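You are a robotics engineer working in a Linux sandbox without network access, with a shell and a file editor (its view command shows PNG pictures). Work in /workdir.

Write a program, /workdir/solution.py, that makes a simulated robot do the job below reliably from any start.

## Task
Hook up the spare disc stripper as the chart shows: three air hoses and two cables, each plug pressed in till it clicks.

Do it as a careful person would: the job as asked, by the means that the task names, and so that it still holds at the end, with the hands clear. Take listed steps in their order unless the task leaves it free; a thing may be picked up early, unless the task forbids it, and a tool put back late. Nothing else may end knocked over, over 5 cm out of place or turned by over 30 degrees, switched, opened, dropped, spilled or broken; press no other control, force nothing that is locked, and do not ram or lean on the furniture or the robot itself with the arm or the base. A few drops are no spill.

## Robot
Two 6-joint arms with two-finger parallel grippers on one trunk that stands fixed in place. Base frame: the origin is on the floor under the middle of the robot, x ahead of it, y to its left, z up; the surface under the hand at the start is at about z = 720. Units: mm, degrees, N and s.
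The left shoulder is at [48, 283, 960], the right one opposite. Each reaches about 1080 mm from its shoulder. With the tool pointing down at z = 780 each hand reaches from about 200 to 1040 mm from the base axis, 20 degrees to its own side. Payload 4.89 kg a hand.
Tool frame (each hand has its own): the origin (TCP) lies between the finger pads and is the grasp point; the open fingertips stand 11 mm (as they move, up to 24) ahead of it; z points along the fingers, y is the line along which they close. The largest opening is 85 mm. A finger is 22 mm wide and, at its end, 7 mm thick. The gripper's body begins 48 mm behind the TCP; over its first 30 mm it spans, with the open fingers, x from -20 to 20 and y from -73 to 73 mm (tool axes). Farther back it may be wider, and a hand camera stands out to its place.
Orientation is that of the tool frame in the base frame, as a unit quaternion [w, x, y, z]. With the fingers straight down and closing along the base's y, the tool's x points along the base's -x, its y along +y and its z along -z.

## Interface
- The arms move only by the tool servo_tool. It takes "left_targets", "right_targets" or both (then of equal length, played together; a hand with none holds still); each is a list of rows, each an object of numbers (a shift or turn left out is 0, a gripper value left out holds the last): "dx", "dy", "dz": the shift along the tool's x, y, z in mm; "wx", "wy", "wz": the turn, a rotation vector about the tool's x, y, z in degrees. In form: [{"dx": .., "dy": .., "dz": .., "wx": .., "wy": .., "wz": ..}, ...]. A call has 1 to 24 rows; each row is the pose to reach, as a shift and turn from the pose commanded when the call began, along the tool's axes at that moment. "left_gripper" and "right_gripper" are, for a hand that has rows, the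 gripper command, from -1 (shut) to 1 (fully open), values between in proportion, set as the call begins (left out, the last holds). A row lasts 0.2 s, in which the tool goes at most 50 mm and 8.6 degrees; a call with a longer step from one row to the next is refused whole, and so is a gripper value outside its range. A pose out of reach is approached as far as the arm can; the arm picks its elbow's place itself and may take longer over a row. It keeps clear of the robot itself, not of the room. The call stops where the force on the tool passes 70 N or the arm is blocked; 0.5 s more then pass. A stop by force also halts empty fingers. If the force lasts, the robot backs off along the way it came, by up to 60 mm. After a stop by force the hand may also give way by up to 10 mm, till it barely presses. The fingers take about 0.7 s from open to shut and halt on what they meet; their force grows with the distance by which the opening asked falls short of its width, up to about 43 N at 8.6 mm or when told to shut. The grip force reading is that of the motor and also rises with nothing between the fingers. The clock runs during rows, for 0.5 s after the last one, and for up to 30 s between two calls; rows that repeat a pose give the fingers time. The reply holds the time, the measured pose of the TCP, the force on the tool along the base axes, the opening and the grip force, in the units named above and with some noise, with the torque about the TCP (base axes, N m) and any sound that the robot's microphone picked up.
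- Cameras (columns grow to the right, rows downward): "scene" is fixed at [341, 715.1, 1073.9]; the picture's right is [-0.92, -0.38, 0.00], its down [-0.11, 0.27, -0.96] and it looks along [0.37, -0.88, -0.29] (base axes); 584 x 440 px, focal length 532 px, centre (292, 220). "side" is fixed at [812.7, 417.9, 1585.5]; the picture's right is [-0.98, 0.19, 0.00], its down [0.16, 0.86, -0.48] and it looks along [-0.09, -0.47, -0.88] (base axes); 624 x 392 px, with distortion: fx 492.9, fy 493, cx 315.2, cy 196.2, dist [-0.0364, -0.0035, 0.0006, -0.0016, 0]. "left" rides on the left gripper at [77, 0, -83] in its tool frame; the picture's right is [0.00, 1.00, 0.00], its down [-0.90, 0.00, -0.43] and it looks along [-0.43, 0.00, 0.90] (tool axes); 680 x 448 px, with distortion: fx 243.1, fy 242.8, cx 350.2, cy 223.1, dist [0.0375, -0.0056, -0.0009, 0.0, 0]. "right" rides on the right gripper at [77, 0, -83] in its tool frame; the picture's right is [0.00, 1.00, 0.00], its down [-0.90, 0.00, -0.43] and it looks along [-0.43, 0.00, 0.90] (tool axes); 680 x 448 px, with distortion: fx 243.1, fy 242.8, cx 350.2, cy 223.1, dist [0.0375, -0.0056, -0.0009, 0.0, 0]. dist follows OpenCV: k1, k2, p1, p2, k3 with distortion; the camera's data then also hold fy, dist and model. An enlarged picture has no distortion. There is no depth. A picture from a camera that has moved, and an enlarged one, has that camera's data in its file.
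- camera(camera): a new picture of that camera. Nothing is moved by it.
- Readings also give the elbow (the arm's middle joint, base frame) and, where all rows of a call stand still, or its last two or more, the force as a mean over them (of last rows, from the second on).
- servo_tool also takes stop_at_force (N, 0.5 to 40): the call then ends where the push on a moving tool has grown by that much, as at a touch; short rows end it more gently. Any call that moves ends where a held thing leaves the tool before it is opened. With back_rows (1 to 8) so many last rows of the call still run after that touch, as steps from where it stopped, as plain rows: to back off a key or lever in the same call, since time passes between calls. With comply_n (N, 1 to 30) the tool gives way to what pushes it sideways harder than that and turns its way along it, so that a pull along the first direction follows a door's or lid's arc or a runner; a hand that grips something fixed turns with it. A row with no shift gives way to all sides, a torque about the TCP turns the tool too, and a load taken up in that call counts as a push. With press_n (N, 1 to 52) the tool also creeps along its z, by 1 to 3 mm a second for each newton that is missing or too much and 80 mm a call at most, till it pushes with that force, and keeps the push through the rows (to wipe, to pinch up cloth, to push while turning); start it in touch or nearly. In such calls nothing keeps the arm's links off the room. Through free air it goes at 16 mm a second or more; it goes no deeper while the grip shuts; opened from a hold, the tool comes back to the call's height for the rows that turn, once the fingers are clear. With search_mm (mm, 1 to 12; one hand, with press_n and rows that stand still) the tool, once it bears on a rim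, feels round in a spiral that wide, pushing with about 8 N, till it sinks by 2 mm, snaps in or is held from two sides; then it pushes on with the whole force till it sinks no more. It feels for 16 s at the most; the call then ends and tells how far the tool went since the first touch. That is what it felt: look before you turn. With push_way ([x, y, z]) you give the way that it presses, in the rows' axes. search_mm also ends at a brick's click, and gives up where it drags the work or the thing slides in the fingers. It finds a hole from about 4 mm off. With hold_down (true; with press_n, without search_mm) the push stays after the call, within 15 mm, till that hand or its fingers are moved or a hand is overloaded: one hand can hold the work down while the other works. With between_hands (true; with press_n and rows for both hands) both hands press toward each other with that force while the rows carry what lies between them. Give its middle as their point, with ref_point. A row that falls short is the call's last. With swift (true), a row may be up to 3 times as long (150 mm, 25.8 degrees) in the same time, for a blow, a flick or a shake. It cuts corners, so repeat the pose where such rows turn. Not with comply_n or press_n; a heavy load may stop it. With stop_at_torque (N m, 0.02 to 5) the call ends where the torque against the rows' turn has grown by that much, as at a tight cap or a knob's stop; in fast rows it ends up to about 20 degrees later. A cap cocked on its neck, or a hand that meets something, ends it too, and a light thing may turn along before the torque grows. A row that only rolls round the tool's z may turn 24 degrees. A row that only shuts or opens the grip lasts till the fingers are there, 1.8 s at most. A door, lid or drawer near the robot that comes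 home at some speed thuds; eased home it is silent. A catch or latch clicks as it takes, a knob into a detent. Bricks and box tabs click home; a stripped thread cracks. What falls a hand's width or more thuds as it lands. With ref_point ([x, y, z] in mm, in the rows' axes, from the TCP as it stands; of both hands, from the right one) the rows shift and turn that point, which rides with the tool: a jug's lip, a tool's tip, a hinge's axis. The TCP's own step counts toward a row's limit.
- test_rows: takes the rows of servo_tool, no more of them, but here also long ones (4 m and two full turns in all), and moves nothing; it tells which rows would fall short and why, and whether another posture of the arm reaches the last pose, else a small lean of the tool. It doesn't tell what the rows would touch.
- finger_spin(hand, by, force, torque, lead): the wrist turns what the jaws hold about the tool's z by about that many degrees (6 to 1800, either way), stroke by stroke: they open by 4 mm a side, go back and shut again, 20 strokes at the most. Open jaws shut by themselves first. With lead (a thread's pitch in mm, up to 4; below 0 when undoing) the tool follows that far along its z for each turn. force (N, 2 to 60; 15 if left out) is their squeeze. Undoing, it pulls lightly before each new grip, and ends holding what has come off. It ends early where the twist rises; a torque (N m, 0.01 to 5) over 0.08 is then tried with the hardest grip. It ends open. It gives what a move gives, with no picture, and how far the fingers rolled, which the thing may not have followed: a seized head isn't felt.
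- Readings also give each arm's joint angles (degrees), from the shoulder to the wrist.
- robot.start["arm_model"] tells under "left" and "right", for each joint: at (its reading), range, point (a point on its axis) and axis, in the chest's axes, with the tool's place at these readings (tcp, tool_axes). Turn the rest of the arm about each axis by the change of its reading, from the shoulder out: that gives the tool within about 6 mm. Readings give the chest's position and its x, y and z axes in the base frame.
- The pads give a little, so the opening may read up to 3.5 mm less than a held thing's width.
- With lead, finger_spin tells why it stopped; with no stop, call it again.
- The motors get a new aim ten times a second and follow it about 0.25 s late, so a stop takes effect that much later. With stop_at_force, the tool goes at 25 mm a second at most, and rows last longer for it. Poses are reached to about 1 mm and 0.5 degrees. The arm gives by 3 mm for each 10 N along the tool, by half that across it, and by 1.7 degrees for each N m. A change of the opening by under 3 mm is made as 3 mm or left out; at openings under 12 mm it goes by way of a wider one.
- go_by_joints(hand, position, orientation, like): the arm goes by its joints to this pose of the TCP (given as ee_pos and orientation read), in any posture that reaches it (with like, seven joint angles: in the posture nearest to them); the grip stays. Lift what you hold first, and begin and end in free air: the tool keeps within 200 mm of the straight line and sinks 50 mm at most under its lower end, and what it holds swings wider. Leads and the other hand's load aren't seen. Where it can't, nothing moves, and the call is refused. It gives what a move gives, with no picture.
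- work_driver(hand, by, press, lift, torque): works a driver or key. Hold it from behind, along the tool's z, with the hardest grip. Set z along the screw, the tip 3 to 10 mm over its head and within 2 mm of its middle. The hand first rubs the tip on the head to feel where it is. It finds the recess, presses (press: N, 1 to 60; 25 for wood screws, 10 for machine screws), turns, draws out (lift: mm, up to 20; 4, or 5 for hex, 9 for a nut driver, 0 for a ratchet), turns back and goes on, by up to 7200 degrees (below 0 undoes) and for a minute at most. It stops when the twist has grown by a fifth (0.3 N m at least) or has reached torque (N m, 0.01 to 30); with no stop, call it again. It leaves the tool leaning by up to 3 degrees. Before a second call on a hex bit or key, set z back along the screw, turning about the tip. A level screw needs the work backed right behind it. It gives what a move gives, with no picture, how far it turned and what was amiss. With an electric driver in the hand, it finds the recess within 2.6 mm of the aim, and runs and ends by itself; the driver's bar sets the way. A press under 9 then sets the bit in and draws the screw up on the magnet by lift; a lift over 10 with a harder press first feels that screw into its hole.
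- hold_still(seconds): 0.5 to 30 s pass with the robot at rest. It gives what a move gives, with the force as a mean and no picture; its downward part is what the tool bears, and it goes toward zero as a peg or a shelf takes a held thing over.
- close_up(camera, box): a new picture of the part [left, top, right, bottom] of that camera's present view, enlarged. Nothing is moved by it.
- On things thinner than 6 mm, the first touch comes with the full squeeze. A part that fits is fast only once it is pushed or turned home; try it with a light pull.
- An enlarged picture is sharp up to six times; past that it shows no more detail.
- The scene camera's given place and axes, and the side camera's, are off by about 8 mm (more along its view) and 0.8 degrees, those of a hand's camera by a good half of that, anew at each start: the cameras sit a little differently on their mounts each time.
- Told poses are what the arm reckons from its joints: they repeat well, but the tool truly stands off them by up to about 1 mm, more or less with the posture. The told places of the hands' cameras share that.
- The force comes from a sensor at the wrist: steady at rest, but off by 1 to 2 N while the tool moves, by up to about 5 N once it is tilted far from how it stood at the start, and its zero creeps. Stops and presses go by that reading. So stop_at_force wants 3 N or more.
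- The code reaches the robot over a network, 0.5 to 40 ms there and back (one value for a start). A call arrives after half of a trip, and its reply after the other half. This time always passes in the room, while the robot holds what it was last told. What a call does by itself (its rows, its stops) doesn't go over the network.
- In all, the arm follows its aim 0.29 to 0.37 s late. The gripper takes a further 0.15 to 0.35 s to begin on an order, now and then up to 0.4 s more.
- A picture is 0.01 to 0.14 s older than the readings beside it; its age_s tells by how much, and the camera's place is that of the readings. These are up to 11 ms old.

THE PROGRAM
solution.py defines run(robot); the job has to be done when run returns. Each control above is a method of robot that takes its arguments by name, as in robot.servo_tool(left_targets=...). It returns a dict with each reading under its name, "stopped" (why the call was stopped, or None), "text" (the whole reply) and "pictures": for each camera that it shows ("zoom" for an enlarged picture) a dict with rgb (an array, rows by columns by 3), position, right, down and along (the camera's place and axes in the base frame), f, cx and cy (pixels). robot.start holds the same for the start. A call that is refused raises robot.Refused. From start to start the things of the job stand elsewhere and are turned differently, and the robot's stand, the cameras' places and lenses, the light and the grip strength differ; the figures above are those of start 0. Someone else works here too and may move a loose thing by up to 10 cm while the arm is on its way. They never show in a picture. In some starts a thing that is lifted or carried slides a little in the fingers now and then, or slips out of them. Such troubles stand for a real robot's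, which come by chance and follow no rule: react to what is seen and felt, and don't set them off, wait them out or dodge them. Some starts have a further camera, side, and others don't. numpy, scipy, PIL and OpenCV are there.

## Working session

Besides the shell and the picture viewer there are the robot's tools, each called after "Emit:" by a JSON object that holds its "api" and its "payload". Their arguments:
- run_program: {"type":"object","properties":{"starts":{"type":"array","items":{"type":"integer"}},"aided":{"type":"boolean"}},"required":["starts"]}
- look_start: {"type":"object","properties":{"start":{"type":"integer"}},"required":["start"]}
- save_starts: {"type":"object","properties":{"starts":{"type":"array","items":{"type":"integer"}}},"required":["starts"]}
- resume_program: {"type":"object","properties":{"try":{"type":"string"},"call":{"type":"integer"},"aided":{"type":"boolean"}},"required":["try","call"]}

Start 0 reads:
t: 0.0
left_ee_pos: [620.2, 235.1, 1013.8]
left_orientation: [0.001, 0.001, 1.0, -0.001]
left_wrist_force: [0.0, 0.0, 0.0]
left_moment: [0.0, 0.0, 0.0]
left_opening: 85.1
left_finger_force: 0.0
left_joint angles: [5.1, 13.6, 0.0, 93.8, 107.5, 89.9, 5.0]
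left_elbow: [158.9, 404.1, 1373.0]
right_ee_pos: [611.4, -367.5, 1032.9]
right_orientation: [0.0, 0.0, 1.0, -0.002]
right_wrist_force: [0.0, 0.0, 0.0]
right_moment: [0.0, 0.0, 0.0]
right_opening: 85.1
right_finger_force: 0.1
right_joint angles: [-8.5, 8.1, 0.0, 97.6, 105.8, 90.2, -8.5]
right_elbow: [119.9, -422.0, 1381.1]
chest position: [0.2, 0.0, 960.0]
chest axes: [[1.0, -0.0004, 0.0], [0.0004, 1.0, 0.0], [0.0, 0.0, 1.0]]
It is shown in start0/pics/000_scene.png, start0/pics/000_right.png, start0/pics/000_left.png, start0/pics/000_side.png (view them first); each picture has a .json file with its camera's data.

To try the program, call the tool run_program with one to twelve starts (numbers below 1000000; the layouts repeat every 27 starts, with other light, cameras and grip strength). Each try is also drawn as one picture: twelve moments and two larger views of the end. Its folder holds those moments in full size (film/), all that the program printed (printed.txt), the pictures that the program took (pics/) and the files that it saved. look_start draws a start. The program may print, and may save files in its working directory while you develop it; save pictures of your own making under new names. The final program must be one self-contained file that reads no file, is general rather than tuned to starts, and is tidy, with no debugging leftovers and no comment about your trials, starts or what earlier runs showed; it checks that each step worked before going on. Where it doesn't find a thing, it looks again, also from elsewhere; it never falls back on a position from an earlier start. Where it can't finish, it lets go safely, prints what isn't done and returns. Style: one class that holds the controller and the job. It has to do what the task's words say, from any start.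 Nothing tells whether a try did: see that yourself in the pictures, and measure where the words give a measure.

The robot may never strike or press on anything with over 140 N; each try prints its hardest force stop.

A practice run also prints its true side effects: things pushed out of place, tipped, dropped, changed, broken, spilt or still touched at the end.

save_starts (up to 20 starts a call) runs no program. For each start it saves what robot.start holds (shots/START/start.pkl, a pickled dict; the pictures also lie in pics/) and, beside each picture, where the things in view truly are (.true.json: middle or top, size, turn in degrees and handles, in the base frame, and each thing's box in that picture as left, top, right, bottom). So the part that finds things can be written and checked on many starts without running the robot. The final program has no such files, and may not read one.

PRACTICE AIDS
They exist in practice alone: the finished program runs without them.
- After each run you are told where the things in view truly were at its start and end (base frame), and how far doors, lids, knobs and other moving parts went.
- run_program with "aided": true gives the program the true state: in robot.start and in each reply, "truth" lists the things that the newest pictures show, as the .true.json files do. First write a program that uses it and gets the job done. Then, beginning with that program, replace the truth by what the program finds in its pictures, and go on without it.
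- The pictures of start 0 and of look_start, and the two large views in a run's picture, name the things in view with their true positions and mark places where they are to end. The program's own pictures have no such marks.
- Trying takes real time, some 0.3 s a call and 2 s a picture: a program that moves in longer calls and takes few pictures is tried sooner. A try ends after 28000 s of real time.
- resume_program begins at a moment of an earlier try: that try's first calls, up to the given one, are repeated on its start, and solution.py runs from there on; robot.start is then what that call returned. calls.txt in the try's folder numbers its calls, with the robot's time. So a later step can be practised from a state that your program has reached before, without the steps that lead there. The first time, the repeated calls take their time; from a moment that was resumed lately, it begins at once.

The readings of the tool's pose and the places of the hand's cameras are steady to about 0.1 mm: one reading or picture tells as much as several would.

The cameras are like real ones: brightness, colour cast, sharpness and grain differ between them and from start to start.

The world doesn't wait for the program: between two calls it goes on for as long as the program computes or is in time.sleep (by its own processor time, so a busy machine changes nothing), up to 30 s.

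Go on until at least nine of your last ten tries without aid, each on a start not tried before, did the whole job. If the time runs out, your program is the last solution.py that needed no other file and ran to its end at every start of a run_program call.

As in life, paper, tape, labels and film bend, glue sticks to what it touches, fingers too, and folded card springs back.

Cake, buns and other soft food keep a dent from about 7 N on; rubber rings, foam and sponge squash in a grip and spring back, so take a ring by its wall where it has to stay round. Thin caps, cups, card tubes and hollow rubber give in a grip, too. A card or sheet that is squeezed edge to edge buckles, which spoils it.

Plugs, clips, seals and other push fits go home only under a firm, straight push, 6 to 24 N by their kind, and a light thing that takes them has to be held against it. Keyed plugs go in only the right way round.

```bash
cd /workdir; ls -laR . | head -60; cat start0/pics/*.json; nproc; free -g
```

```text
.:
total 16
drwxr-xr-x  4 agent agent 4096 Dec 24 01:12 .
drwxr-xr-x 22 root  root  4096 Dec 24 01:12 ..
drwxr-xr-x  2 agent agent 4096 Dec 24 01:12 pics
drwxr-xr-x  3 agent agent 4096 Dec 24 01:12 start0

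./pics:
total 8
drwxr-xr-x 2 agent agent 4096 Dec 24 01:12 .
drwxr-xr-x 4 agent agent 4096 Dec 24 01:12 ..

./start0:
total 12
drwxr-xr-x 3 agent agent 4096 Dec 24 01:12 .
drwxr-xr-x 4 agent agent 4096 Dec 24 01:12 ..
drwxr-xr-x 2 agent agent 4096 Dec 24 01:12 pics

./start0/pics:
total 1544
drwxr-xr-x 2 agent agent   4096 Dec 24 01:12 .
drwxr-xr-x 3 agent agent   4096 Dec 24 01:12 ..
-rw-r--r-- 1 agent agent    269 Jan  1  1970 000_left.json
-rw-r--r-- 1 agent agent 433989 Jan  1  1970 000_left.png
-rw-r--r-- 1 agent agent    270 Jan  1  1970 000_right.json
-rw-r--r-- 1 agent agent 417261 Jan  1  1970 000_right.png
-rw-r--r-- 1 agent agent    195 Jan  1  1970 000_scene.json
-rw-r--r-- 1 agent agent 349056 Jan  1  1970 000_scene.png
-rw-r--r-- 1 agent agent    275 Jan  1  1970 000_side.json
-rw-r--r-- 1 agent agent 350832 Jan  1  1970 000_side.png
{"position": [542.8, 235.7, 1097.5], "right": [0.0015, 1.0, 0.0001], "down": [0.9025, -0.0013, 0.4308], "along": [0.4308, -0.0005, -0.9025], "f": 243.1, "cx": 350.2, "cy": 223.1, "fy": 242.8, "dist": [0.0375, -0.0056, -0.0009, 0.0, 0], "model": "radial", "age_s": 0.04}{"position": [534.4, -367.4, 1115.3], "right": [0.0004, 1.0, -0.0022], "down": [0.9025, 0.0007, 0.4308], "along": [0.4308, -0.0021, -0.9025], "f": 243.1, "cx": 350.2, "cy": 223.1, "fy": 242.8, "dist": [0.0375, -0.0056, -0.0009, 0.0, 0], "model": "radial", "age_s": 0.04}{"position": [341.0, 715.1, 1073.9], "right": [-0.9231, -0.3847, 0.0], "down": [-0.1106, 0.2655, -0.9577], "along": [0.3684, -0.884, -0.2876], "f": 532.1, "cx": 292.0, "cy": 220.0, "age_s": 0.09}{"position": [812.7, 417.9, 1585.5], "right": [-0.9826, 0.186, 0.0], "down": [0.1632, 0.8621, -0.4798], "along": [-0.0892, -0.4714, -0.8774], "f": 492.9, "cx": 315.2, "cy": 196.2, "fy": 493.0, "dist": [-0.0364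, -0.0035, 0.0006, -0.0016, 0], "model": "radial", "age_s": 0.071}2
               total        used        free      shared  buff/cache   available
Mem:               3           0           3           0           0           3
Swap:              0           0           0
```

View /workdir/start0/pics/000_scene.png

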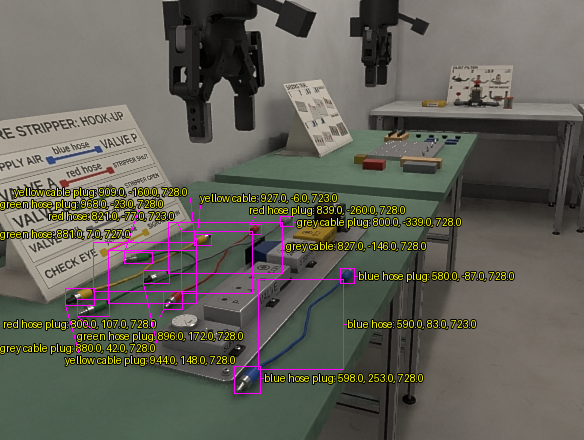

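View /workdir/start0/pics/000_right.png

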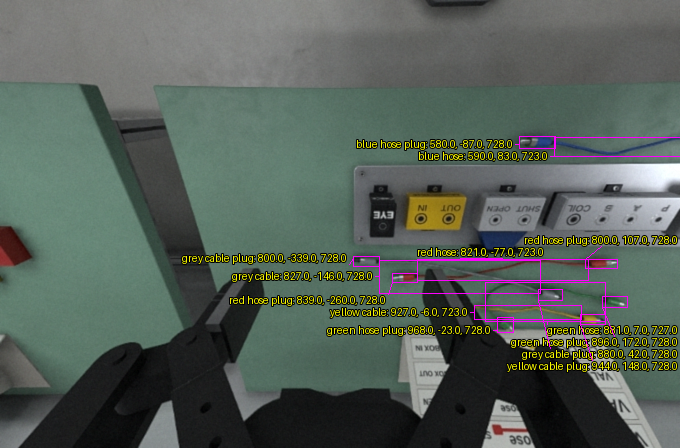

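View /workdir/start0/pics/000_left.png

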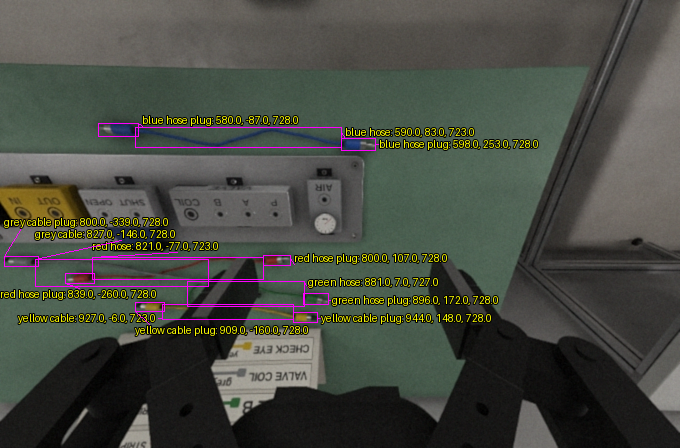

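View /workdir/start0/pics/000_side.png

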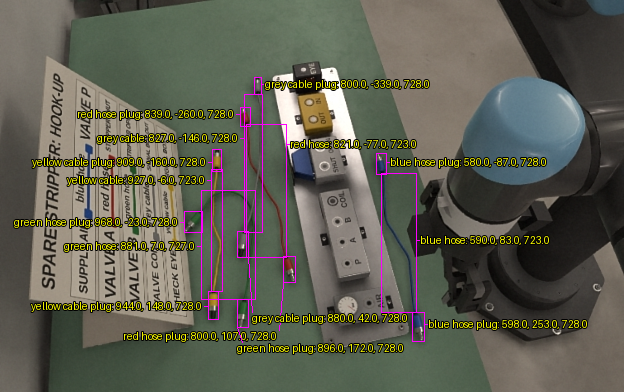

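Emit:
{"api": "save_starts", "payload": {"starts": [0,1,2,3,4,5,6,7,8,9,10,11,12,13,14,15,16,17,18,19]}}

```text
shots/0: start.pkl, pics/000_scene.true.json, pics/000_right.true.json, pics/000_left.true.json, pics/000_side.true.json
shots/1: start.pkl, pics/000_scene.true.json, pics/000_right.true.json, pics/000_left.true.json, pics/000_side.true.json
shots/2: start.pkl, pics/000_scene.true.json, pics/000_right.true.json, pics/000_left.true.json, pics/000_side.true.json
shots/3: start.pkl, pics/000_scene.true.json, pics/000_right.true.json, pics/000_left.true.json, pics/000_side.true.json
shots/4: start.pkl, pics/000_scene.true.json, pics/000_right.true.json, pics/000_left.true.json, pics/000_side.true.json
shots/5: start.pkl, pics/000_scene.true.json, pics/000_right.true.json, pics/000_left.true.json, pics/000_side.true.json
shots/6: start.pkl, pics/000_scene.true.json, pics/000_right.true.json, pics/000_left.true.json, pics/000_side.true.json
shots/7: start.pkl, pics/000_scene.true.json, pics/000_right.true.json, pics/000_left.true.json, pics/000_side.true.json
shots/8: start.pkl, pics/000_scene.true.json, pics/000_right.true.json, pics/000_left.true.json, pics/000_side.true.json
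shots/9: start.pkl, pics/000_scene.true.json, pics/000_right.true.json, pics/000_left.true.json, pics/000_side.true.json
shots/10: start.pkl, pics/000_scene.true.json, pics/000_right.true.json, pics/000_left.true.json, pics/000_side.true.json
shots/11: start.pkl, pics/000_scene.true.json, pics/000_right.true.json, pics/000_left.true.json, pics/000_side.true.json
shots/12: start.pkl, pics/000_scene.true.json, pics/000_right.true.json, pics/000_left.true.json, pics/000_side.true.json
shots/13: start.pkl, pics/000_scene.true.json, pics/000_right.true.json, pics/000_left.true.json, pics/000_side.true.json
shots/14: start.pkl, pics/000_scene.true.json, pics/000_right.true.json, pics/000_left.true.json, pics/000_side.true.json
shots/15: start.pkl, pics/000_scene.true.json, pics/000_right.true.json, pics/000_left.true.json, pics/000_side.true.json
shots/16: start.pkl, pics/000_scene.true.json, pics/000_right.true.json, pics/000_left.true.json, pics/000_side.true.json
shots/17: start.pkl, pics/000_scene.true.json, pics/000_right.true.json, pics/000_left.true.json, pics/000_side.true.json
shots/18: start.pkl, pics/000_scene.true.json, pics/000_right.true.json, pics/000_left.true.json, pics/000_side.true.json
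shots/19: start.pkl, pics/000_scene.true.json, pics/000_right.true.json, pics/000_left.true.json, pics/000_side.true.json
```

Emit:
{"api": "save_starts", "payload": {"starts": [20,21,22,23,24,25,26,27,28,54]}}

```text
shots/20: start.pkl, pics/000_scene.true.json, pics/000_right.true.json, pics/000_left.true.json, pics/000_side.true.json
shots/21: start.pkl, pics/000_scene.true.json, pics/000_right.true.json, pics/000_left.true.json, pics/000_side.true.json
shots/22: start.pkl, pics/000_scene.true.json, pics/000_right.true.json, pics/000_left.true.json, pics/000_side.true.json
shots/23: start.pkl, pics/000_scene.true.json, pics/000_right.true.json, pics/000_left.true.json, pics/000_side.true.json
shots/24: start.pkl, pics/000_scene.true.json, pics/000_right.true.json, pics/000_left.true.json, pics/000_side.true.json
shots/25: start.pkl, pics/000_scene.true.json, pics/000_right.true.json, pics/000_left.true.json, pics/000_side.true.json
shots/26: start.pkl, pics/000_scene.true.json, pics/000_right.true.json, pics/000_left.true.json, pics/000_side.true.json
shots/27: start.pkl, pics/000_scene.true.json, pics/000_right.true.json, pics/000_left.true.json, pics/000_side.true.json
shots/28: start.pkl, pics/000_scene.true.json, pics/000_right.true.json, pics/000_left.true.json, pics/000_side.true.json
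shots/54: start.pkl, pics/000_scene.true.json, pics/000_right.true.json, pics/000_left.true.json, pics/000_side.true.json
```

```bash
cd /workdir; ls shots/0 shots/0/pics; cat shots/0/pics/000_side.true.json; echo; python3 -c "
import pickle
d=pickle.load(open('shots/0/start.pkl','rb'))
for k,v in d.items():
    if k!='pictures': print(k,':',v)
print(d['pictures']['left'].keys())
"; python3 -V; pip list 2>/dev/null
```

```text
shots/0:
pics
start.pkl

shots/0/pics:
000_left.json
000_left.png
000_left.true.json
000_right.json
000_right.png
000_right.true.json
000_scene.json
000_scene.png
000_scene.true.json
000_side.json
000_side.png
000_side.true.json
{"time_s": 0.0, "things": [{"name": "blue hose", "centre": [590.0, 83.0, 723.0], "corners": [[582.0, -61.0, 728.0], [582.0, -61.0, 728.0], [597.0, 227.0, 728.0], [597.0, 227.0, 728.0]], "top_z": 728.0, "box": [381, 173, 416, 312]}, {"name": "blue hose plug", "centre": [598.0, 253.0, 728.0], "size": [16.0, 16.0, 44.0], "yaw": -3.0, "tilt": 90, "foot_top_z": [720.0, 736.0], "box": [412, 312, 424, 341]}, {"name": "blue hose plug", "centre": [580.0, -87.0, 728.0], "size": [16.0, 16.0, 44.0], "yaw": 177.0, "tilt": 90, "foot_top_z": [720.0, 736.0], "box": [376, 153, 386, 174]}, {"name": "red hose", "centre": [821.0, -77.0, 723.0], "corners": [[837.0, -234.0, 728.0], [837.0, -234.0, 728.0], [803.0, 81.0, 728.0], [803.0, 81.0, 728.0]], "top_z": 728.0, "box": [246, 124, 286, 257]}, {"name": "red hose plug", "centre": [800.0, 107.0, 728.0], "size": [16.0, 16.0, 44.0], "yaw": 5.0, "tilt": 90, "foot_top_z": [718.0, 737.0], "box": [283, 256, 295, 282]}, {"name": "red hose plug", "centre": [839.0, -260.0, 728.0], "size": [16.0, 16.0, 44.0], "yaw": -175.0, "tilt": 90, "foot_top_z": [718.0, 737.0], "box": [240, 107, 250, 126]}, {"name":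 "green hose", "centre": [881.0, 7.0, 727.0], "corners": [[881.0, -75.0, 723.0], [951.0, -42.0, 728.0], [889.0, 147.0, 728.0], [889.0, 147.0, 728.0]], "top_z": 733.0, "box": [201, 190, 255, 299]}, {"name": "green hose plug", "centre": [896.0, 172.0, 728.0], "size": [16.0, 16.0, 44.0], "yaw": 164.0, "tilt": 90, "foot_top_z": [716.0, 739.0], "box": [237, 299, 248, 327]}, {"name": "green hose plug", "centre": [968.0, -23.0, 728.0], "size": [16.0, 16.0, 44.0], "yaw": 137.0, "tilt": 90, "foot_top_z": [716.0, 739.0], "box": [184, 211, 202, 232]}, {"name": "grey cable", "centre": [827.0, -146.0, 728.0], "corners": [[802.0, -313.0, 728.0], [873.0, 17.0, 728.0], [873.0, 17.0, 728.0], [802.0, -313.0, 728.0]], "top_z": 734.0, "box": [244, 94, 262, 232]}, {"name": "grey cable plug", "centre": [880.0, 42.0, 728.0], "size": [16.0, 16.0, 44.0], "yaw": 163.0, "tilt": 90, "foot_top_z": [718.0, 737.0], "box": [237, 231, 248, 257]}, {"name": "grey cable plug", "centre": [800.0, -339.0, 728.0], "size": [16.0, 16.0, 44.0], "yaw": -6.0, "tilt": 89, "foot_top_z": [718.0, 737.0], "box": [254, 77, 261, 94]}, {"name": "yellow cable", "centre": [927.0, -6.0, 723.0], "corners": [[912.0, -134.0, 728.0], [941.0, 122.0, 728.0], [941.0, 122.0, 728.0], [912.0, -134.0, 728.0]], "top_z": 728.0, "box": [211, 169, 222, 291]}, {"name": "yellow cable plug", "centre": [944.0, 148.0, 728.0], "size": [16.0, 16.0, 44.0], "yaw": 176.0, "tilt": 90, "foot_top_z": [720.0, 736.0], "box": [208, 291, 218, 319]}, {"name": "yellow cable plug", "centre": [909.0, -160.0, 728.0], "size": [16.0, 16.0, 44.0], "yaw": -166.0, "tilt": 90, "foot_top_z": [720.0, 736.0], "box": [212, 149, 221, 171]}]}
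stopped : None
text : t: 0.0
left_ee_pos: [620.2, 235.1, 1013.8]
left_orientation: [0.001, 0.001, 1.0, -0.001]
left_wrist_force: [0.0, 0.0, 0.0]
left_moment: [0.0, 0.0, 0.0]
left_opening: 85.1
left_finger_force: 0.0
left_joint angles: [5.1, 13.6, 0.0, 93.8, 107.5, 89.9, 5.0]
left_elbow: [158.9, 404.1, 1373.0]
right_ee_pos: [611.4, -367.5, 1032.9]
right_orientation: [0.0, 0.0, 1.0, -0.002]
right_wrist_force: [0.0, 0.0, 0.0]
right_moment: [0.0, 0.0, 0.0]
right_opening: 85.1
right_finger_force: 0.1
right_joint angles: [-8.5, 8.1, 0.0, 97.6, 105.8, 90.2, -8.5]
right_elbow: [119.9, -422.0, 1381.1]
chest position: [0.2, 0.0, 960.0]
chest axes: [[1.0, -0.0004, 0.0], [0.0004, 1.0, 0.0], [0.0, 0.0, 1.0]]
t : 0.0
left_ee_pos : [620.2, 235.1, 1013.8]
left_orientation : [0.001, 0.001, 1.0, -0.001]
left_wrist_force : [0.0, 0.0, 0.0]
left_moment : [0.0, 0.0, 0.0]
left_opening : 85.1
left_finger_force : 0.0
left_joint angles : [5.1, 13.6, 0.0, 93.8, 107.5, 89.9, 5.0]
left_elbow : [158.9, 404.1, 1373.0]
right_ee_pos : [611.4, -367.5, 1032.9]
right_orientation : [0.0, 0.0, 1.0, -0.002]
right_wrist_force : [0.0, 0.0, 0.0]
right_moment : [0.0, 0.0, 0.0]
right_opening : 85.1
right_finger_force : 0.1
right_joint angles : [-8.5, 8.1, 0.0, 97.6, 105.8, 90.2, -8.5]
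right_elbow : [119.9, -422.0, 1381.1]
chest position : [0.2, 0.0, 960.0]
chest axes : [[1.0, -0.0004, 0.0], [0.0004, 1.0, 0.0], [0.0, 0.0, 1.0]]
arm_model : {'left': {'at': [5.09, 13.59, 0.0, 93.81, 107.46, 89.94, 5.01], 'range': [[-170.0, 170.0], [-95.0, 112.0], [0.0, 0.0], [2.0, 164.0], [-66.0, 273.0], [-170.0, 170.0], [-175.0, 175.0]], 'point': [[60.0, 420.0, 0.0], [47.8, 282.5, 0.0], [47.8, 282.5, 0.0], [158.9, 404.2, 413.1], [531.4, 370.9, 295.9], [520.2, 244.5, 295.9], [619.9, 235.5, 196.0]], 'axis': [[0.0, 0.0, -1.0], [0.0888, 0.9961, 0.0], [0.0, 0.0, 0.0], [0.0888, 0.9961, 0.0], [-0.0888, -0.9961, 0.0], [0.9961, -0.0888, 0.0011], [-0.001, 0.0011, 1.0]], 'slides': [False, False, False, False, False, False, False], 'tcp': [620.0, 235.3, 53.9], 'tool_axes': [[-1.0, 0.0015, -0.001], [0.0015, 1.0, -0.0011], [0.001, -0.0011, -1.0]]}, 'right': {'at': [-8.47, 8.1, 0.0, 97.58, 105.76, 90.17, -8.47], 'range': [[-170.0, 170.0], [-95.0, 112.0], [0.0, 0.0], [2.0, 164.0], [-66.0, 273.0], [-170.0, 170.0], [-175.0, 175.0]], 'point': [[60.0, -420.0, 0.0], [80.3, -283.5, 0.0], [80.3, -283.5, 0.0], [120.3, -421.9, 420.8], [493.6, -477.5, 314.8], [512.3, -351.9, 314.8], [611.3, -366.9, 214.9]], 'axis': [[0.0, 0.0, 1.0], [0.1473, 0.9891, 0.0], [0.0, 0.0, 0.0], [0.1473, 0.9891, 0.0], [-0.1473, -0.9891, 0.0], [-0.9891, 0.1473, -0.0013], [0.0008, -0.0032, -1.0]], 'slides': [False, False, False, False, False, False, False], 'tcp': [611.4, -367.4, 72.9], 'tool_axes': [[-1.0, 0.0001, -0.0008], [0.0001, 1.0, -0.0032], [0.0008, -0.0032, -1.0]]}}
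dict_keys(['position', 'right', 'down', 'along', 'f', 'cx', 'cy', 'fy', 'dist', 'model', 'age_s', 'rgb'])
Python 3.13.15
```

View /workdir/tmp/m.png

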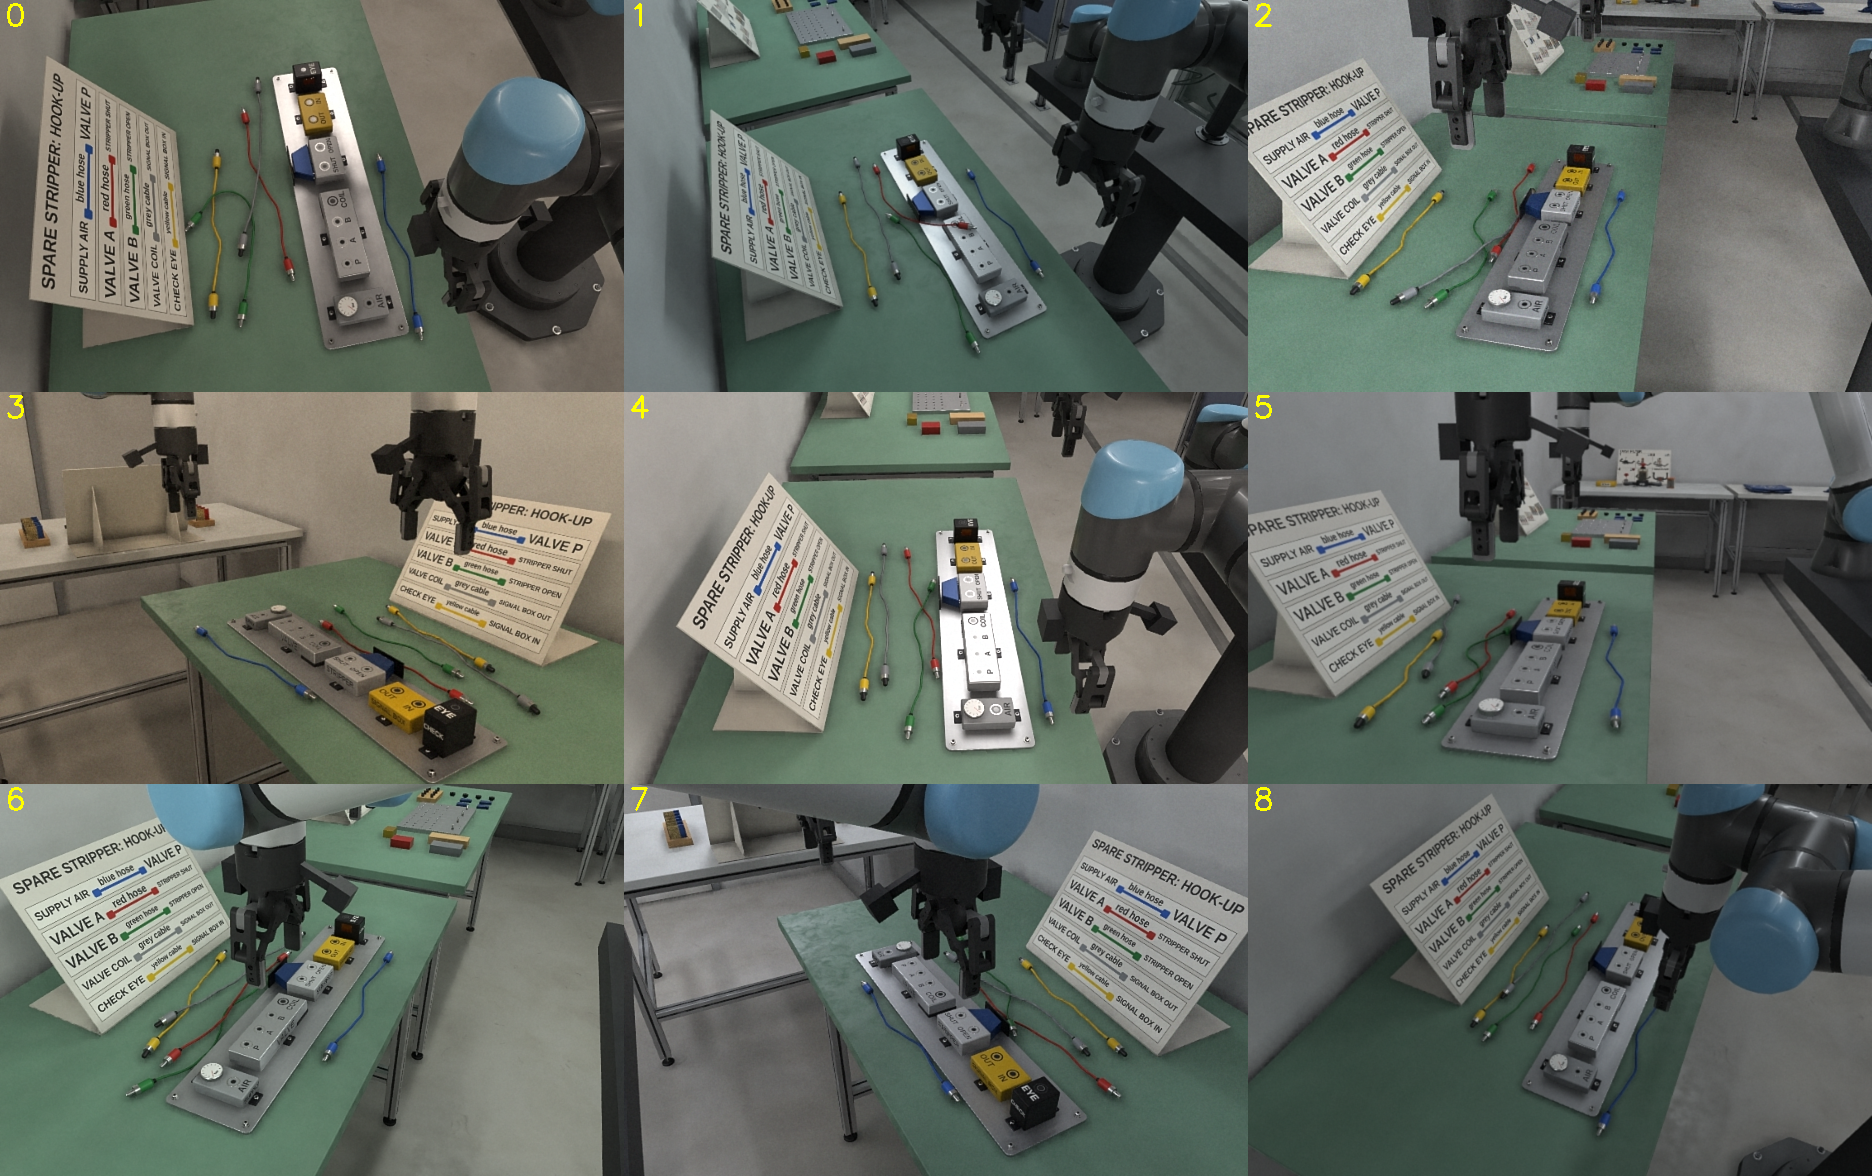

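```bash
cd /workdir; python3 mont.py side 9 10 11 12 13 14 15 16 17; cp tmp/m.png tmp/m1.png;  python3 mont.py side 18 19 20 21 22 23 24 25 26; cp tmp/m.png tmp/m2.png
python3 - <<'E'
import json,glob
for s in list(range(29))+[54]:
    T={}
    for f in glob.glob(f'shots/{s}/pics/*.true.json'):
        for t in json.load(open(f))['things']:
            T[(t['name'],tuple(t.get('centre',[])))]=t
    print(s, ' | '.join(f"{k[0].split()[0][:4]} {int(t['centre'][0])},{int(t['centre'][1])},{int(t['centre'][2])} y{t['yaw']:.0f}"+(f" t{t['tilt']}" if abs(t.get('tilt',0)-90)>3 else '') for k,t in sorted(T.items()) if 'plug' in k[0]), set(k[0] for k in T if not any(w in k[0] for w in ('hose','cable'))))
E
```

```text
0 blue 580,-87,728 y177 | blue 598,253,728 y-3 | gree 896,172,728 y164 | gree 968,-23,728 y137 | grey 800,-339,728 y-6 | grey 880,42,728 y163 | red 800,107,728 y5 | red 839,-260,728 y-175 | yell 909,-160,728 y-166 | yell 944,148,728 y176 set()
1 blue 569,-218,728 y178 | blue 581,122,728 y-2 | gree 788,207,728 y-179 | gree 818,-159,728 y24 | grey 838,-398,728 y-179 | grey 865,-9,728 y178 | red 678,-31,762 y54 | red 797,-348,728 y178 | yell 913,-279,728 y-12 | yell 930,30,728 y179 set()
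2 blue 582,-157,728 y180 | blue 584,183,728 y-1 | gree 821,246,728 y159 | gree 851,-103,728 y3 | grey 773,-121,728 y-2 | grey 874,249,728 y150 | red 773,113,728 y1 | red 806,-252,728 y-179 | yell 957,239,728 y-177 | yell 961,-71,728 y-8 set()
3 blue 549,288,728 y8 | blue 601,-48,728 y-171 | gree 852,-127,728 y180 | gree 863,237,728 y-179 | grey 867,-267,728 y-19 | grey 904,120,728 y-175 | red 785,175,728 y-178 | red 796,-195,728 y0 | yell 916,-141,728 y-61 | yell 963,165,728 y174 set()
4 blue 581,198,728 y2 | blue 593,-141,728 y-178 | gree 778,-147,728 y-26 | gree 825,217,728 y173 | grey 872,106,728 y-175 | grey 896,-283,728 y-171 | red 776,95,728 y-172 | red 838,-270,728 y9 | yell 909,137,728 y-176 | yell 917,-173,728 y-8 set()
5 blue 550,211,728 y5 | blue 581,-128,728 y-175 | gree 782,-91,728 y161 | gree 801,248,728 y-13 | grey 868,118,728 y-164 | grey 965,-260,728 y-161 | red 809,-185,728 y-4 | red 809,176,728 y172 | yell 891,271,728 y-173 | yell 916,-38,728 y-5 set()
6 blue 579,10,728 y0 | blue 582,-330,728 y-179 | gree 775,-149,728 y-10 | gree 812,206,728 y156 | grey 799,-327,728 y168 | grey 884,53,728 y-24 | red 789,-235,728 y-10 | red 812,133,728 y176 | yell 858,126,728 y-164 | yell 914,-179,728 y-161 set()
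7 blue 592,173,728 y2 | blue 604,-167,728 y-178 | gree 782,-80,728 y160 | gree 869,270,728 y-12 | grey 807,199,728 y-170 | grey 862,-181,728 y-8 | red 796,87,728 y-174 | red 834,-280,728 y-173 | yell 918,-213,728 y-13 | yell 941,97,728 y178 set()
8 blue 589,-22,728 y178 | blue 600,317,728 y-2 | gree 843,-137,728 y176 | gree 877,231,728 y175 | grey 878,-273,728 y-178 | grey 900,116,728 y179 | red 805,165,728 y-177 | red 820,-205,728 y1 | yell 916,-101,728 y-10 | yell 918,209,728 y-178 set()
9 blue 581,-102,728 y177 | blue 602,238,728 y-4 | gree 785,14,728 y-24 | gree 869,374,728 y167 | grey 881,-161,728 y-8 | grey 991,209,728 y155 | red 783,284,728 y-177 | red 799,-86,728 y-23 | yell 902,288,728 y-173 | yell 961,-15,728 y15 set()
10 blue 593,311,728 y1 | blue 600,-28,728 y-179 | gree 857,2,728 y-176 | gree 893,370,728 y175 | grey 859,-178,728 y-7 | grey 906,209,728 y180 | red 782,-97,728 y-1 | red 782,273,728 y-180 | yell 946,324,728 y-177 | yell 952,14,728 y-8 set()
11 blue 541,-198,728 y173 | blue 585,139,728 y-8 | gree 827,209,728 y-175 | gree 855,-160,728 y-175 | grey 883,5,728 y-174 | grey 913,-384,728 y-170 | red 773,-312,728 y-3 | red 787,58,728 y178 | yell 887,95,728 y-169 | yell 937,-211,728 y0 set()
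12 blue 586,286,728 y2 | blue 596,-54,728 y-180 | gree 781,-50,728 y-13 | gree 800,319,728 y-179 | grey 863,201,728 y-165 | grey 956,-178,728 y-161 | red 609,12,733 y116 | red 782,-156,728 y-178 | yell 949,316,728 y-177 | yell 953,6,728 y-8 set()
13 blue 564,210,728 y1 | blue 572,-129,728 y-178 | gree 842,100,728 y11 | gree 920,-263,728 y9 | grey 774,-206,728 y3 | grey 903,-217,728 y-1 | red 777,205,728 y1 | red 806,-166,728 y0 | yell 863,197,728 y-167 | yell 913,-110,728 y-164 set()
14 blue 578,208,728 y2 | blue 591,-132,728 y-178 | gree 847,202,728 y-176 | gree 961,-140,728 y37 | grey 839,-238,728 y-4 | grey 884,150,728 y175 | red 779,-177,728 y0 | red 780,194,728 y-178 | yell 902,259,728 y-172 | yell 931,-50,728 y-8 set()
15 blue 563,207,728 y1 | blue 574,-133,728 y-178 | gree 844,-146,728 y-179 | gree 850,224,728 y180 | grey 837,-273,728 y176 | grey 891,113,728 y174 | red 798,-264,728 y172 | red 851,101,728 y-16 | yell 929,89,728 y-177 | yell 933,-221,728 y-8 set()
16 blue 599,-284,728 y-177 | blue 602,57,728 y-1 | gree 736,8,750 y44 t114 | gree 817,249,728 y8 | grey 863,-209,728 y-23 | grey 883,171,728 y-163 | red 803,42,728 y-177 | red 813,-328,728 y1 | yell 904,-252,728 y-37 | yell 908,58,728 y-7 set()
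17 blue 573,229,728 y3 | blue 595,-110,728 y-176 | gree 788,241,728 y-169 | gree 854,-123,728 y-165 | grey 881,-280,728 y-176 | grey 883,110,728 y-178 | red 780,84,728 y17 | red 827,-283,728 y-176 | yell 909,-62,728 y-16 | yell 946,246,728 y175 set()
18 blue 562,-223,728 y178 | blue 577,117,728 y-3 | gree 775,-141,728 y167 | gree 866,217,728 y166 | grey 855,-238,728 y-178 | grey 875,151,728 y179 | red 805,-322,728 y-8 | red 850,45,728 y173 | yell 919,100,728 y-176 | yell 930,-210,728 y-7 set()
19 blue 553,152,728 y6 | blue 588,-186,728 y-174 | gree 860,-119,728 y-1 | gree 894,247,728 y177 | grey 843,-309,728 y178 | grey 858,80,728 y-8 | red 794,-225,728 y177 | red 798,145,728 y-1 | yell 809,-188,733 y-53 | yell 930,85,728 y176 set()
20 blue 561,-275,728 y175 | blue 589,64,728 y-5 | gree 777,-150,728 y179 | gree 787,219,728 y179 | grey 960,-355,728 y-166 | grey 966,26,728 y-21 | red 813,-353,728 y-1 | red 813,17,728 y-180 | yell 865,-194,728 y-178 | yell 880,116,728 y180 set()
21 blue 557,-213,728 y177 | blue 576,126,728 y-3 | gree 777,-119,728 y-18 | gree 843,232,728 y176 | grey 865,-171,728 y-178 | grey 885,219,728 y179 | red 796,-203,728 y-2 | red 806,165,728 y175 | yell 930,-147,728 y-9 | yell 931,163,728 y-178 set()
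22 blue 579,103,728 y0 | blue 581,-237,728 y-179 | gree 822,308,728 y-177 | gree 835,-61,728 y-177 | grey 839,-215,728 y-179 | grey 863,174,728 y178 | red 787,-191,728 y-2 | red 791,179,728 y180 | yell 908,184,728 y-174 | yell 928,-125,728 y-5 set()
23 blue 564,149,728 y5 | blue 596,-190,728 y-174 | gree 819,52,728 y-176 | gree 840,-318,728 y-176 | grey 862,151,728 y-175 | grey 887,-238,728 y-171 | red 783,-249,728 y-2 | red 789,121,728 y179 | yell 923,-61,728 y-9 | yell 924,249,728 y-178 set()
24 blue 556,-203,728 y175 | blue 586,135,728 y-5 | gree 833,-302,728 y-180 | gree 838,68,728 y-180 | grey 866,-252,728 y-176 | grey 877,138,728 y-180 | red 782,0,728 y-177 | red 802,-370,728 y2 | yell 931,-255,728 y-12 | yell 948,55,728 y179 set()
25 blue 573,-142,728 y178 | blue 588,197,728 y-3 | gree 827,241,728 y-174 | gree 865,-126,728 y3 | grey 820,-323,728 y174 | grey 893,60,728 y171 | red 784,206,728 y-178 | red 794,-164,728 y0 | yell 936,247,728 y-178 | yell 938,-63,728 y-9 set()
26 blue 564,-237,728 y177 | blue 583,102,728 y-4 | gree 815,225,728 y-177 | gree 828,-145,728 y-177 | grey 813,-31,728 y-175 | grey 832,-421,728 y-173 | red 780,-219,728 y177 | red 800,151,728 y-4 | yell 909,-245,728 y-14 | yell 935,64,728 y177 set()
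27 blue 580,-87,728 y177 | blue 598,253,728 y-3 | gree 896,172,728 y164 | gree 968,-23,728 y137 | grey 800,-339,728 y-6 | grey 880,42,728 y163 | red 800,107,728 y5 | red 839,-260,728 y-175 | yell 909,-160,728 y-166 | yell 944,148,728 y176 set()
28 blue 569,-218,728 y178 | blue 581,122,728 y-2 | gree 788,207,728 y-179 | gree 818,-159,728 y24 | grey 838,-398,728 y-179 | grey 865,-9,728 y178 | red 678,-31,762 y54 | red 797,-348,728 y178 | yell 913,-279,728 y-12 | yell 930,30,728 y179 set()
54 blue 580,-87,728 y177 | blue 598,253,728 y-3 | gree 896,172,728 y164 | gree 968,-23,728 y137 | grey 800,-339,728 y-6 | grey 880,42,728 y163 | red 800,107,728 y5 | red 839,-260,728 y-175 | yell 909,-160,728 y-166 | yell 944,148,728 y176 set()
```

View /workdir/tmp/m1.png

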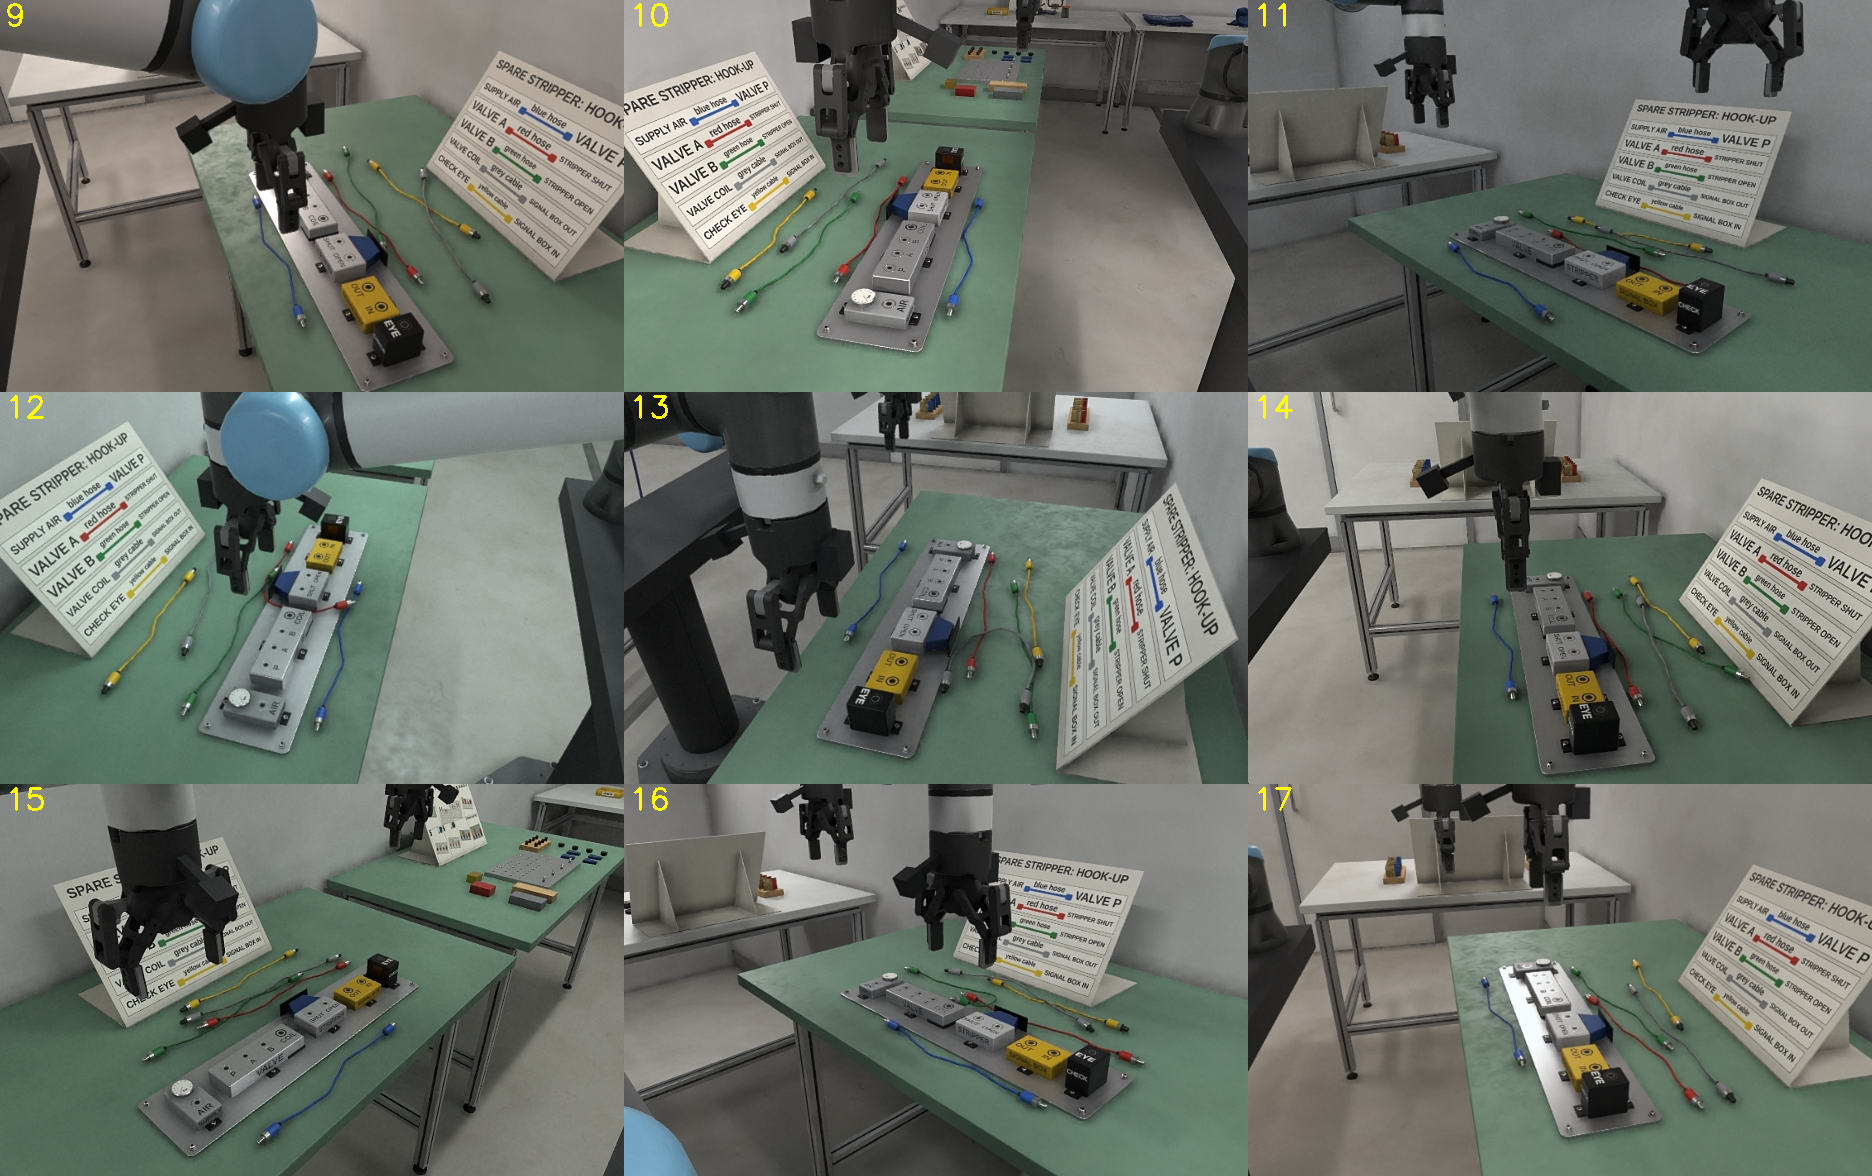

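View /workdir/tmp/m2.png

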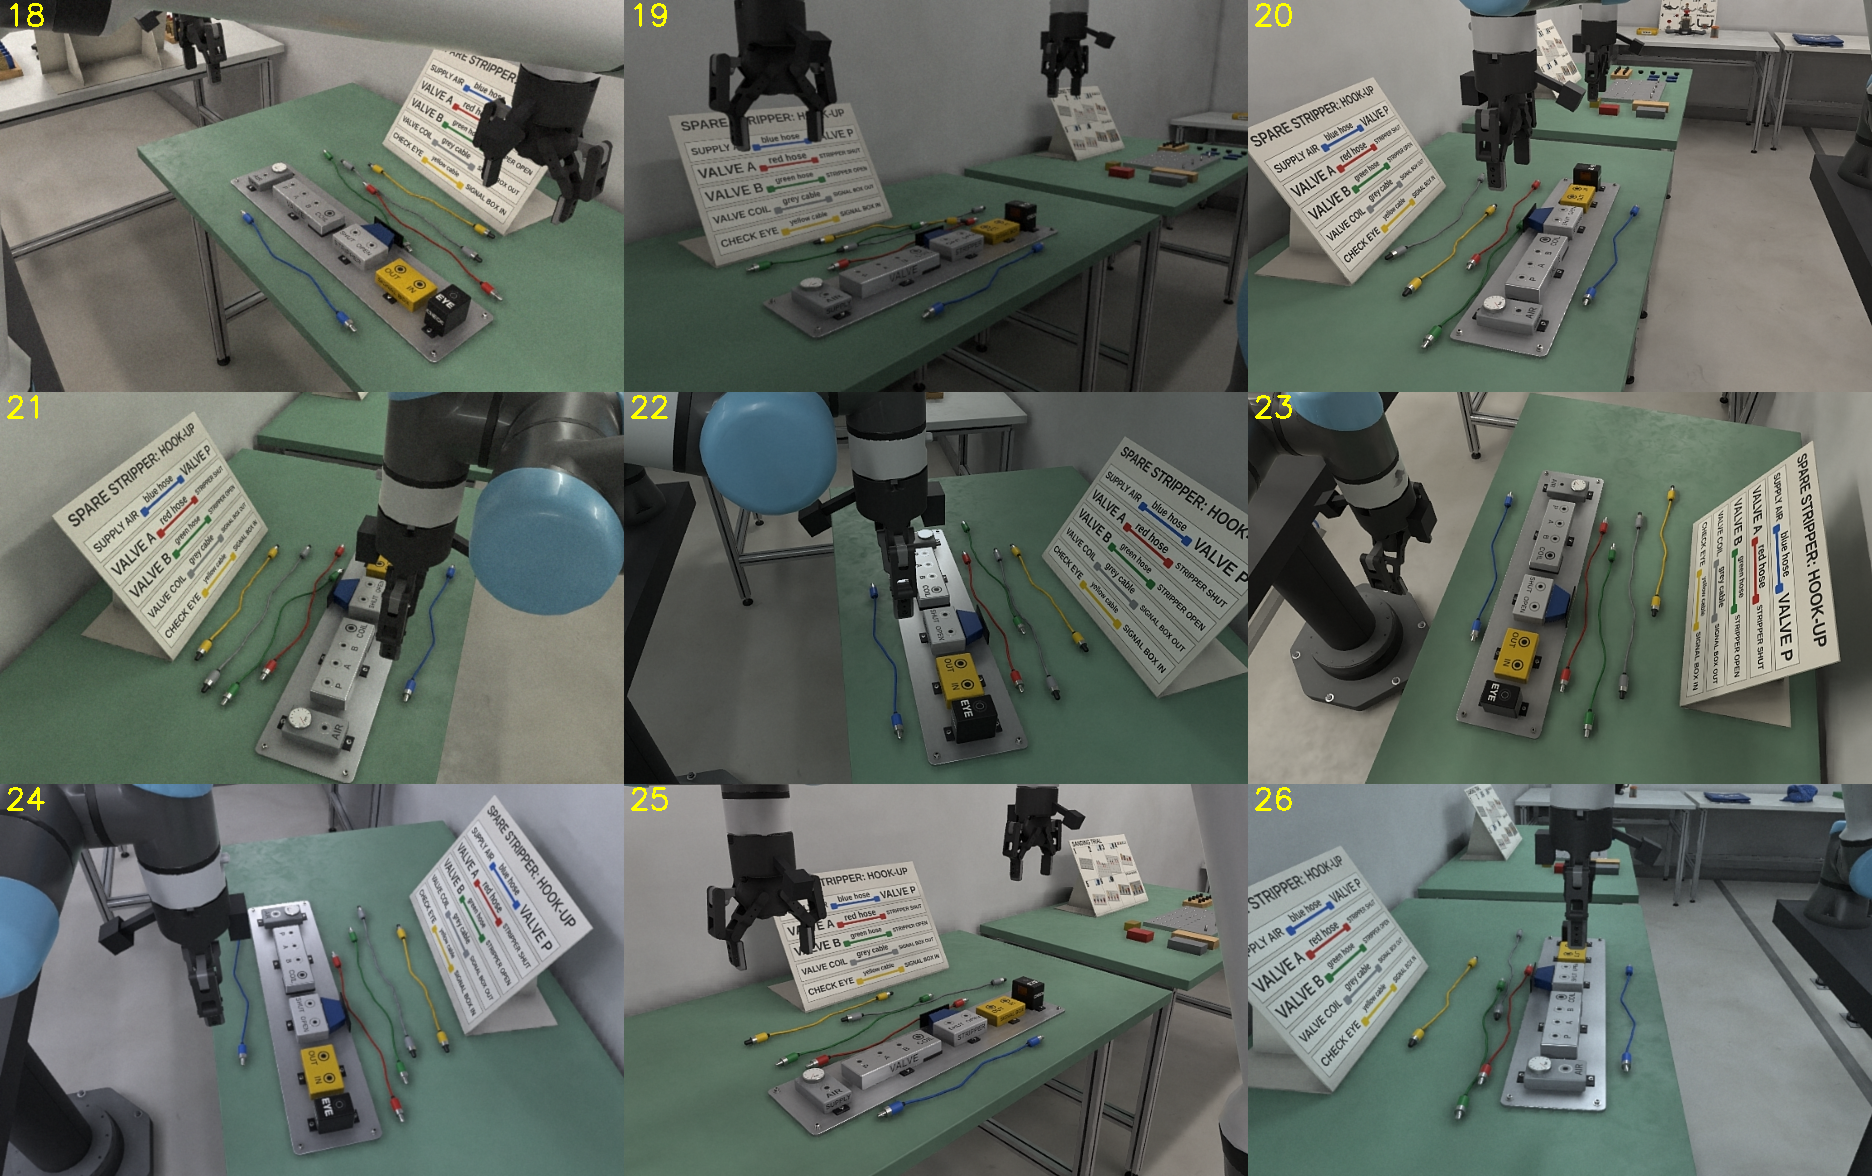

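```bash
cd /workdir; cat > base0.py <<'E'
import time, pickle, os
import numpy as np, cv2
from scipy.spatial.transform import Rotation as Rot

def quat(q): return Rot.from_quat([q[1],q[2],q[3],q[0]]).as_matrix()
def rv(v): return Rot.from_rotvec(np.radians(v)).as_matrix()
DOWN=np.array([[-1.,0,0],[0,1,0],[0,0,-1]])
class B:
    def __init__(s,robot):
        s.r=robot; s.last=robot.start; s.n=0
    def pose(s,h): return np.array(s.last[h+'_ee_pos'],float), quat(s.last[h+'_orientation'])
    def move(s,h,p,R=None,grip=None,step=40,ang=8,**kw):
        while True:
            p0,R0=s.pose(h)
            if R is None: R=R0
            d=R0.T@(np.array(p)-p0); w=np.degrees(Rot.from_matrix(R0.T@R).as_rotvec())
            n=int(max(1,np.ceil(np.linalg.norm(d)/step),np.ceil(np.linalg.norm(w)/ang)))
            rows=[dict(zip(('dx','dy','dz','wx','wy','wz'),map(float,np.r_[d,w]*(i+1)/n))) for i in range(min(n,24))]
            a={h+'_targets':rows}
            if grip is not None: a[h+'_gripper']=grip
            t=time.time()
            s.last=s.r.servo_tool(**a,**kw)
            print('move',h,np.round(p,1),'->',s.last[h+'_ee_pos'],s.last['stopped'],s.last['t'],round(time.time()-t,2),list(s.last.get('pictures',{})))
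            if n<=24 or s.last['stopped']: return s.last
    def zoom(s,h,box):
        t=time.time()
        r=s.r.close_up(camera=h,box=[int(b) for b in box])
        print('zoom',box,round(time.time()-t,2),{k:(v if k!='rgb' else v.shape) for k,v in r['pictures']['zoom'].items()})
        return r['pictures']['zoom']
E
cat base0.py > solution.py; cat >> solution.py <<'E'
def run(robot):
    b=B(robot)
    print(os.getcwd(), os.listdir('.'), dir(robot))
    print(robot.start.get('truth'))
    R=DOWN@rv([0,25.5,0])
    r=b.move('left',[700,100,900],R)
    print(r['text'])
    r=robot.camera(camera='left'); print(r['text'])
    r=b.move('left',[720,100,830],R)
    r=robot.camera(camera='left')
    for x in (0,170,340,510):
        b.zoom('left',[x,160,x+170,272])
    r=b.move('left',[720,-150,850],R)
    r=robot.camera(camera='left')
    for x in (0,170,340,510):
        b.zoom('left',[x,160,x+170,272])
    for p in ([598,253],[880,42],[800,107]):
        r=b.move('left',[p[0]+34,p[1],790],R)
        b.zoom('left',[350-85,223-56,350+85,223+56])
E
```

```text
(no output)
```

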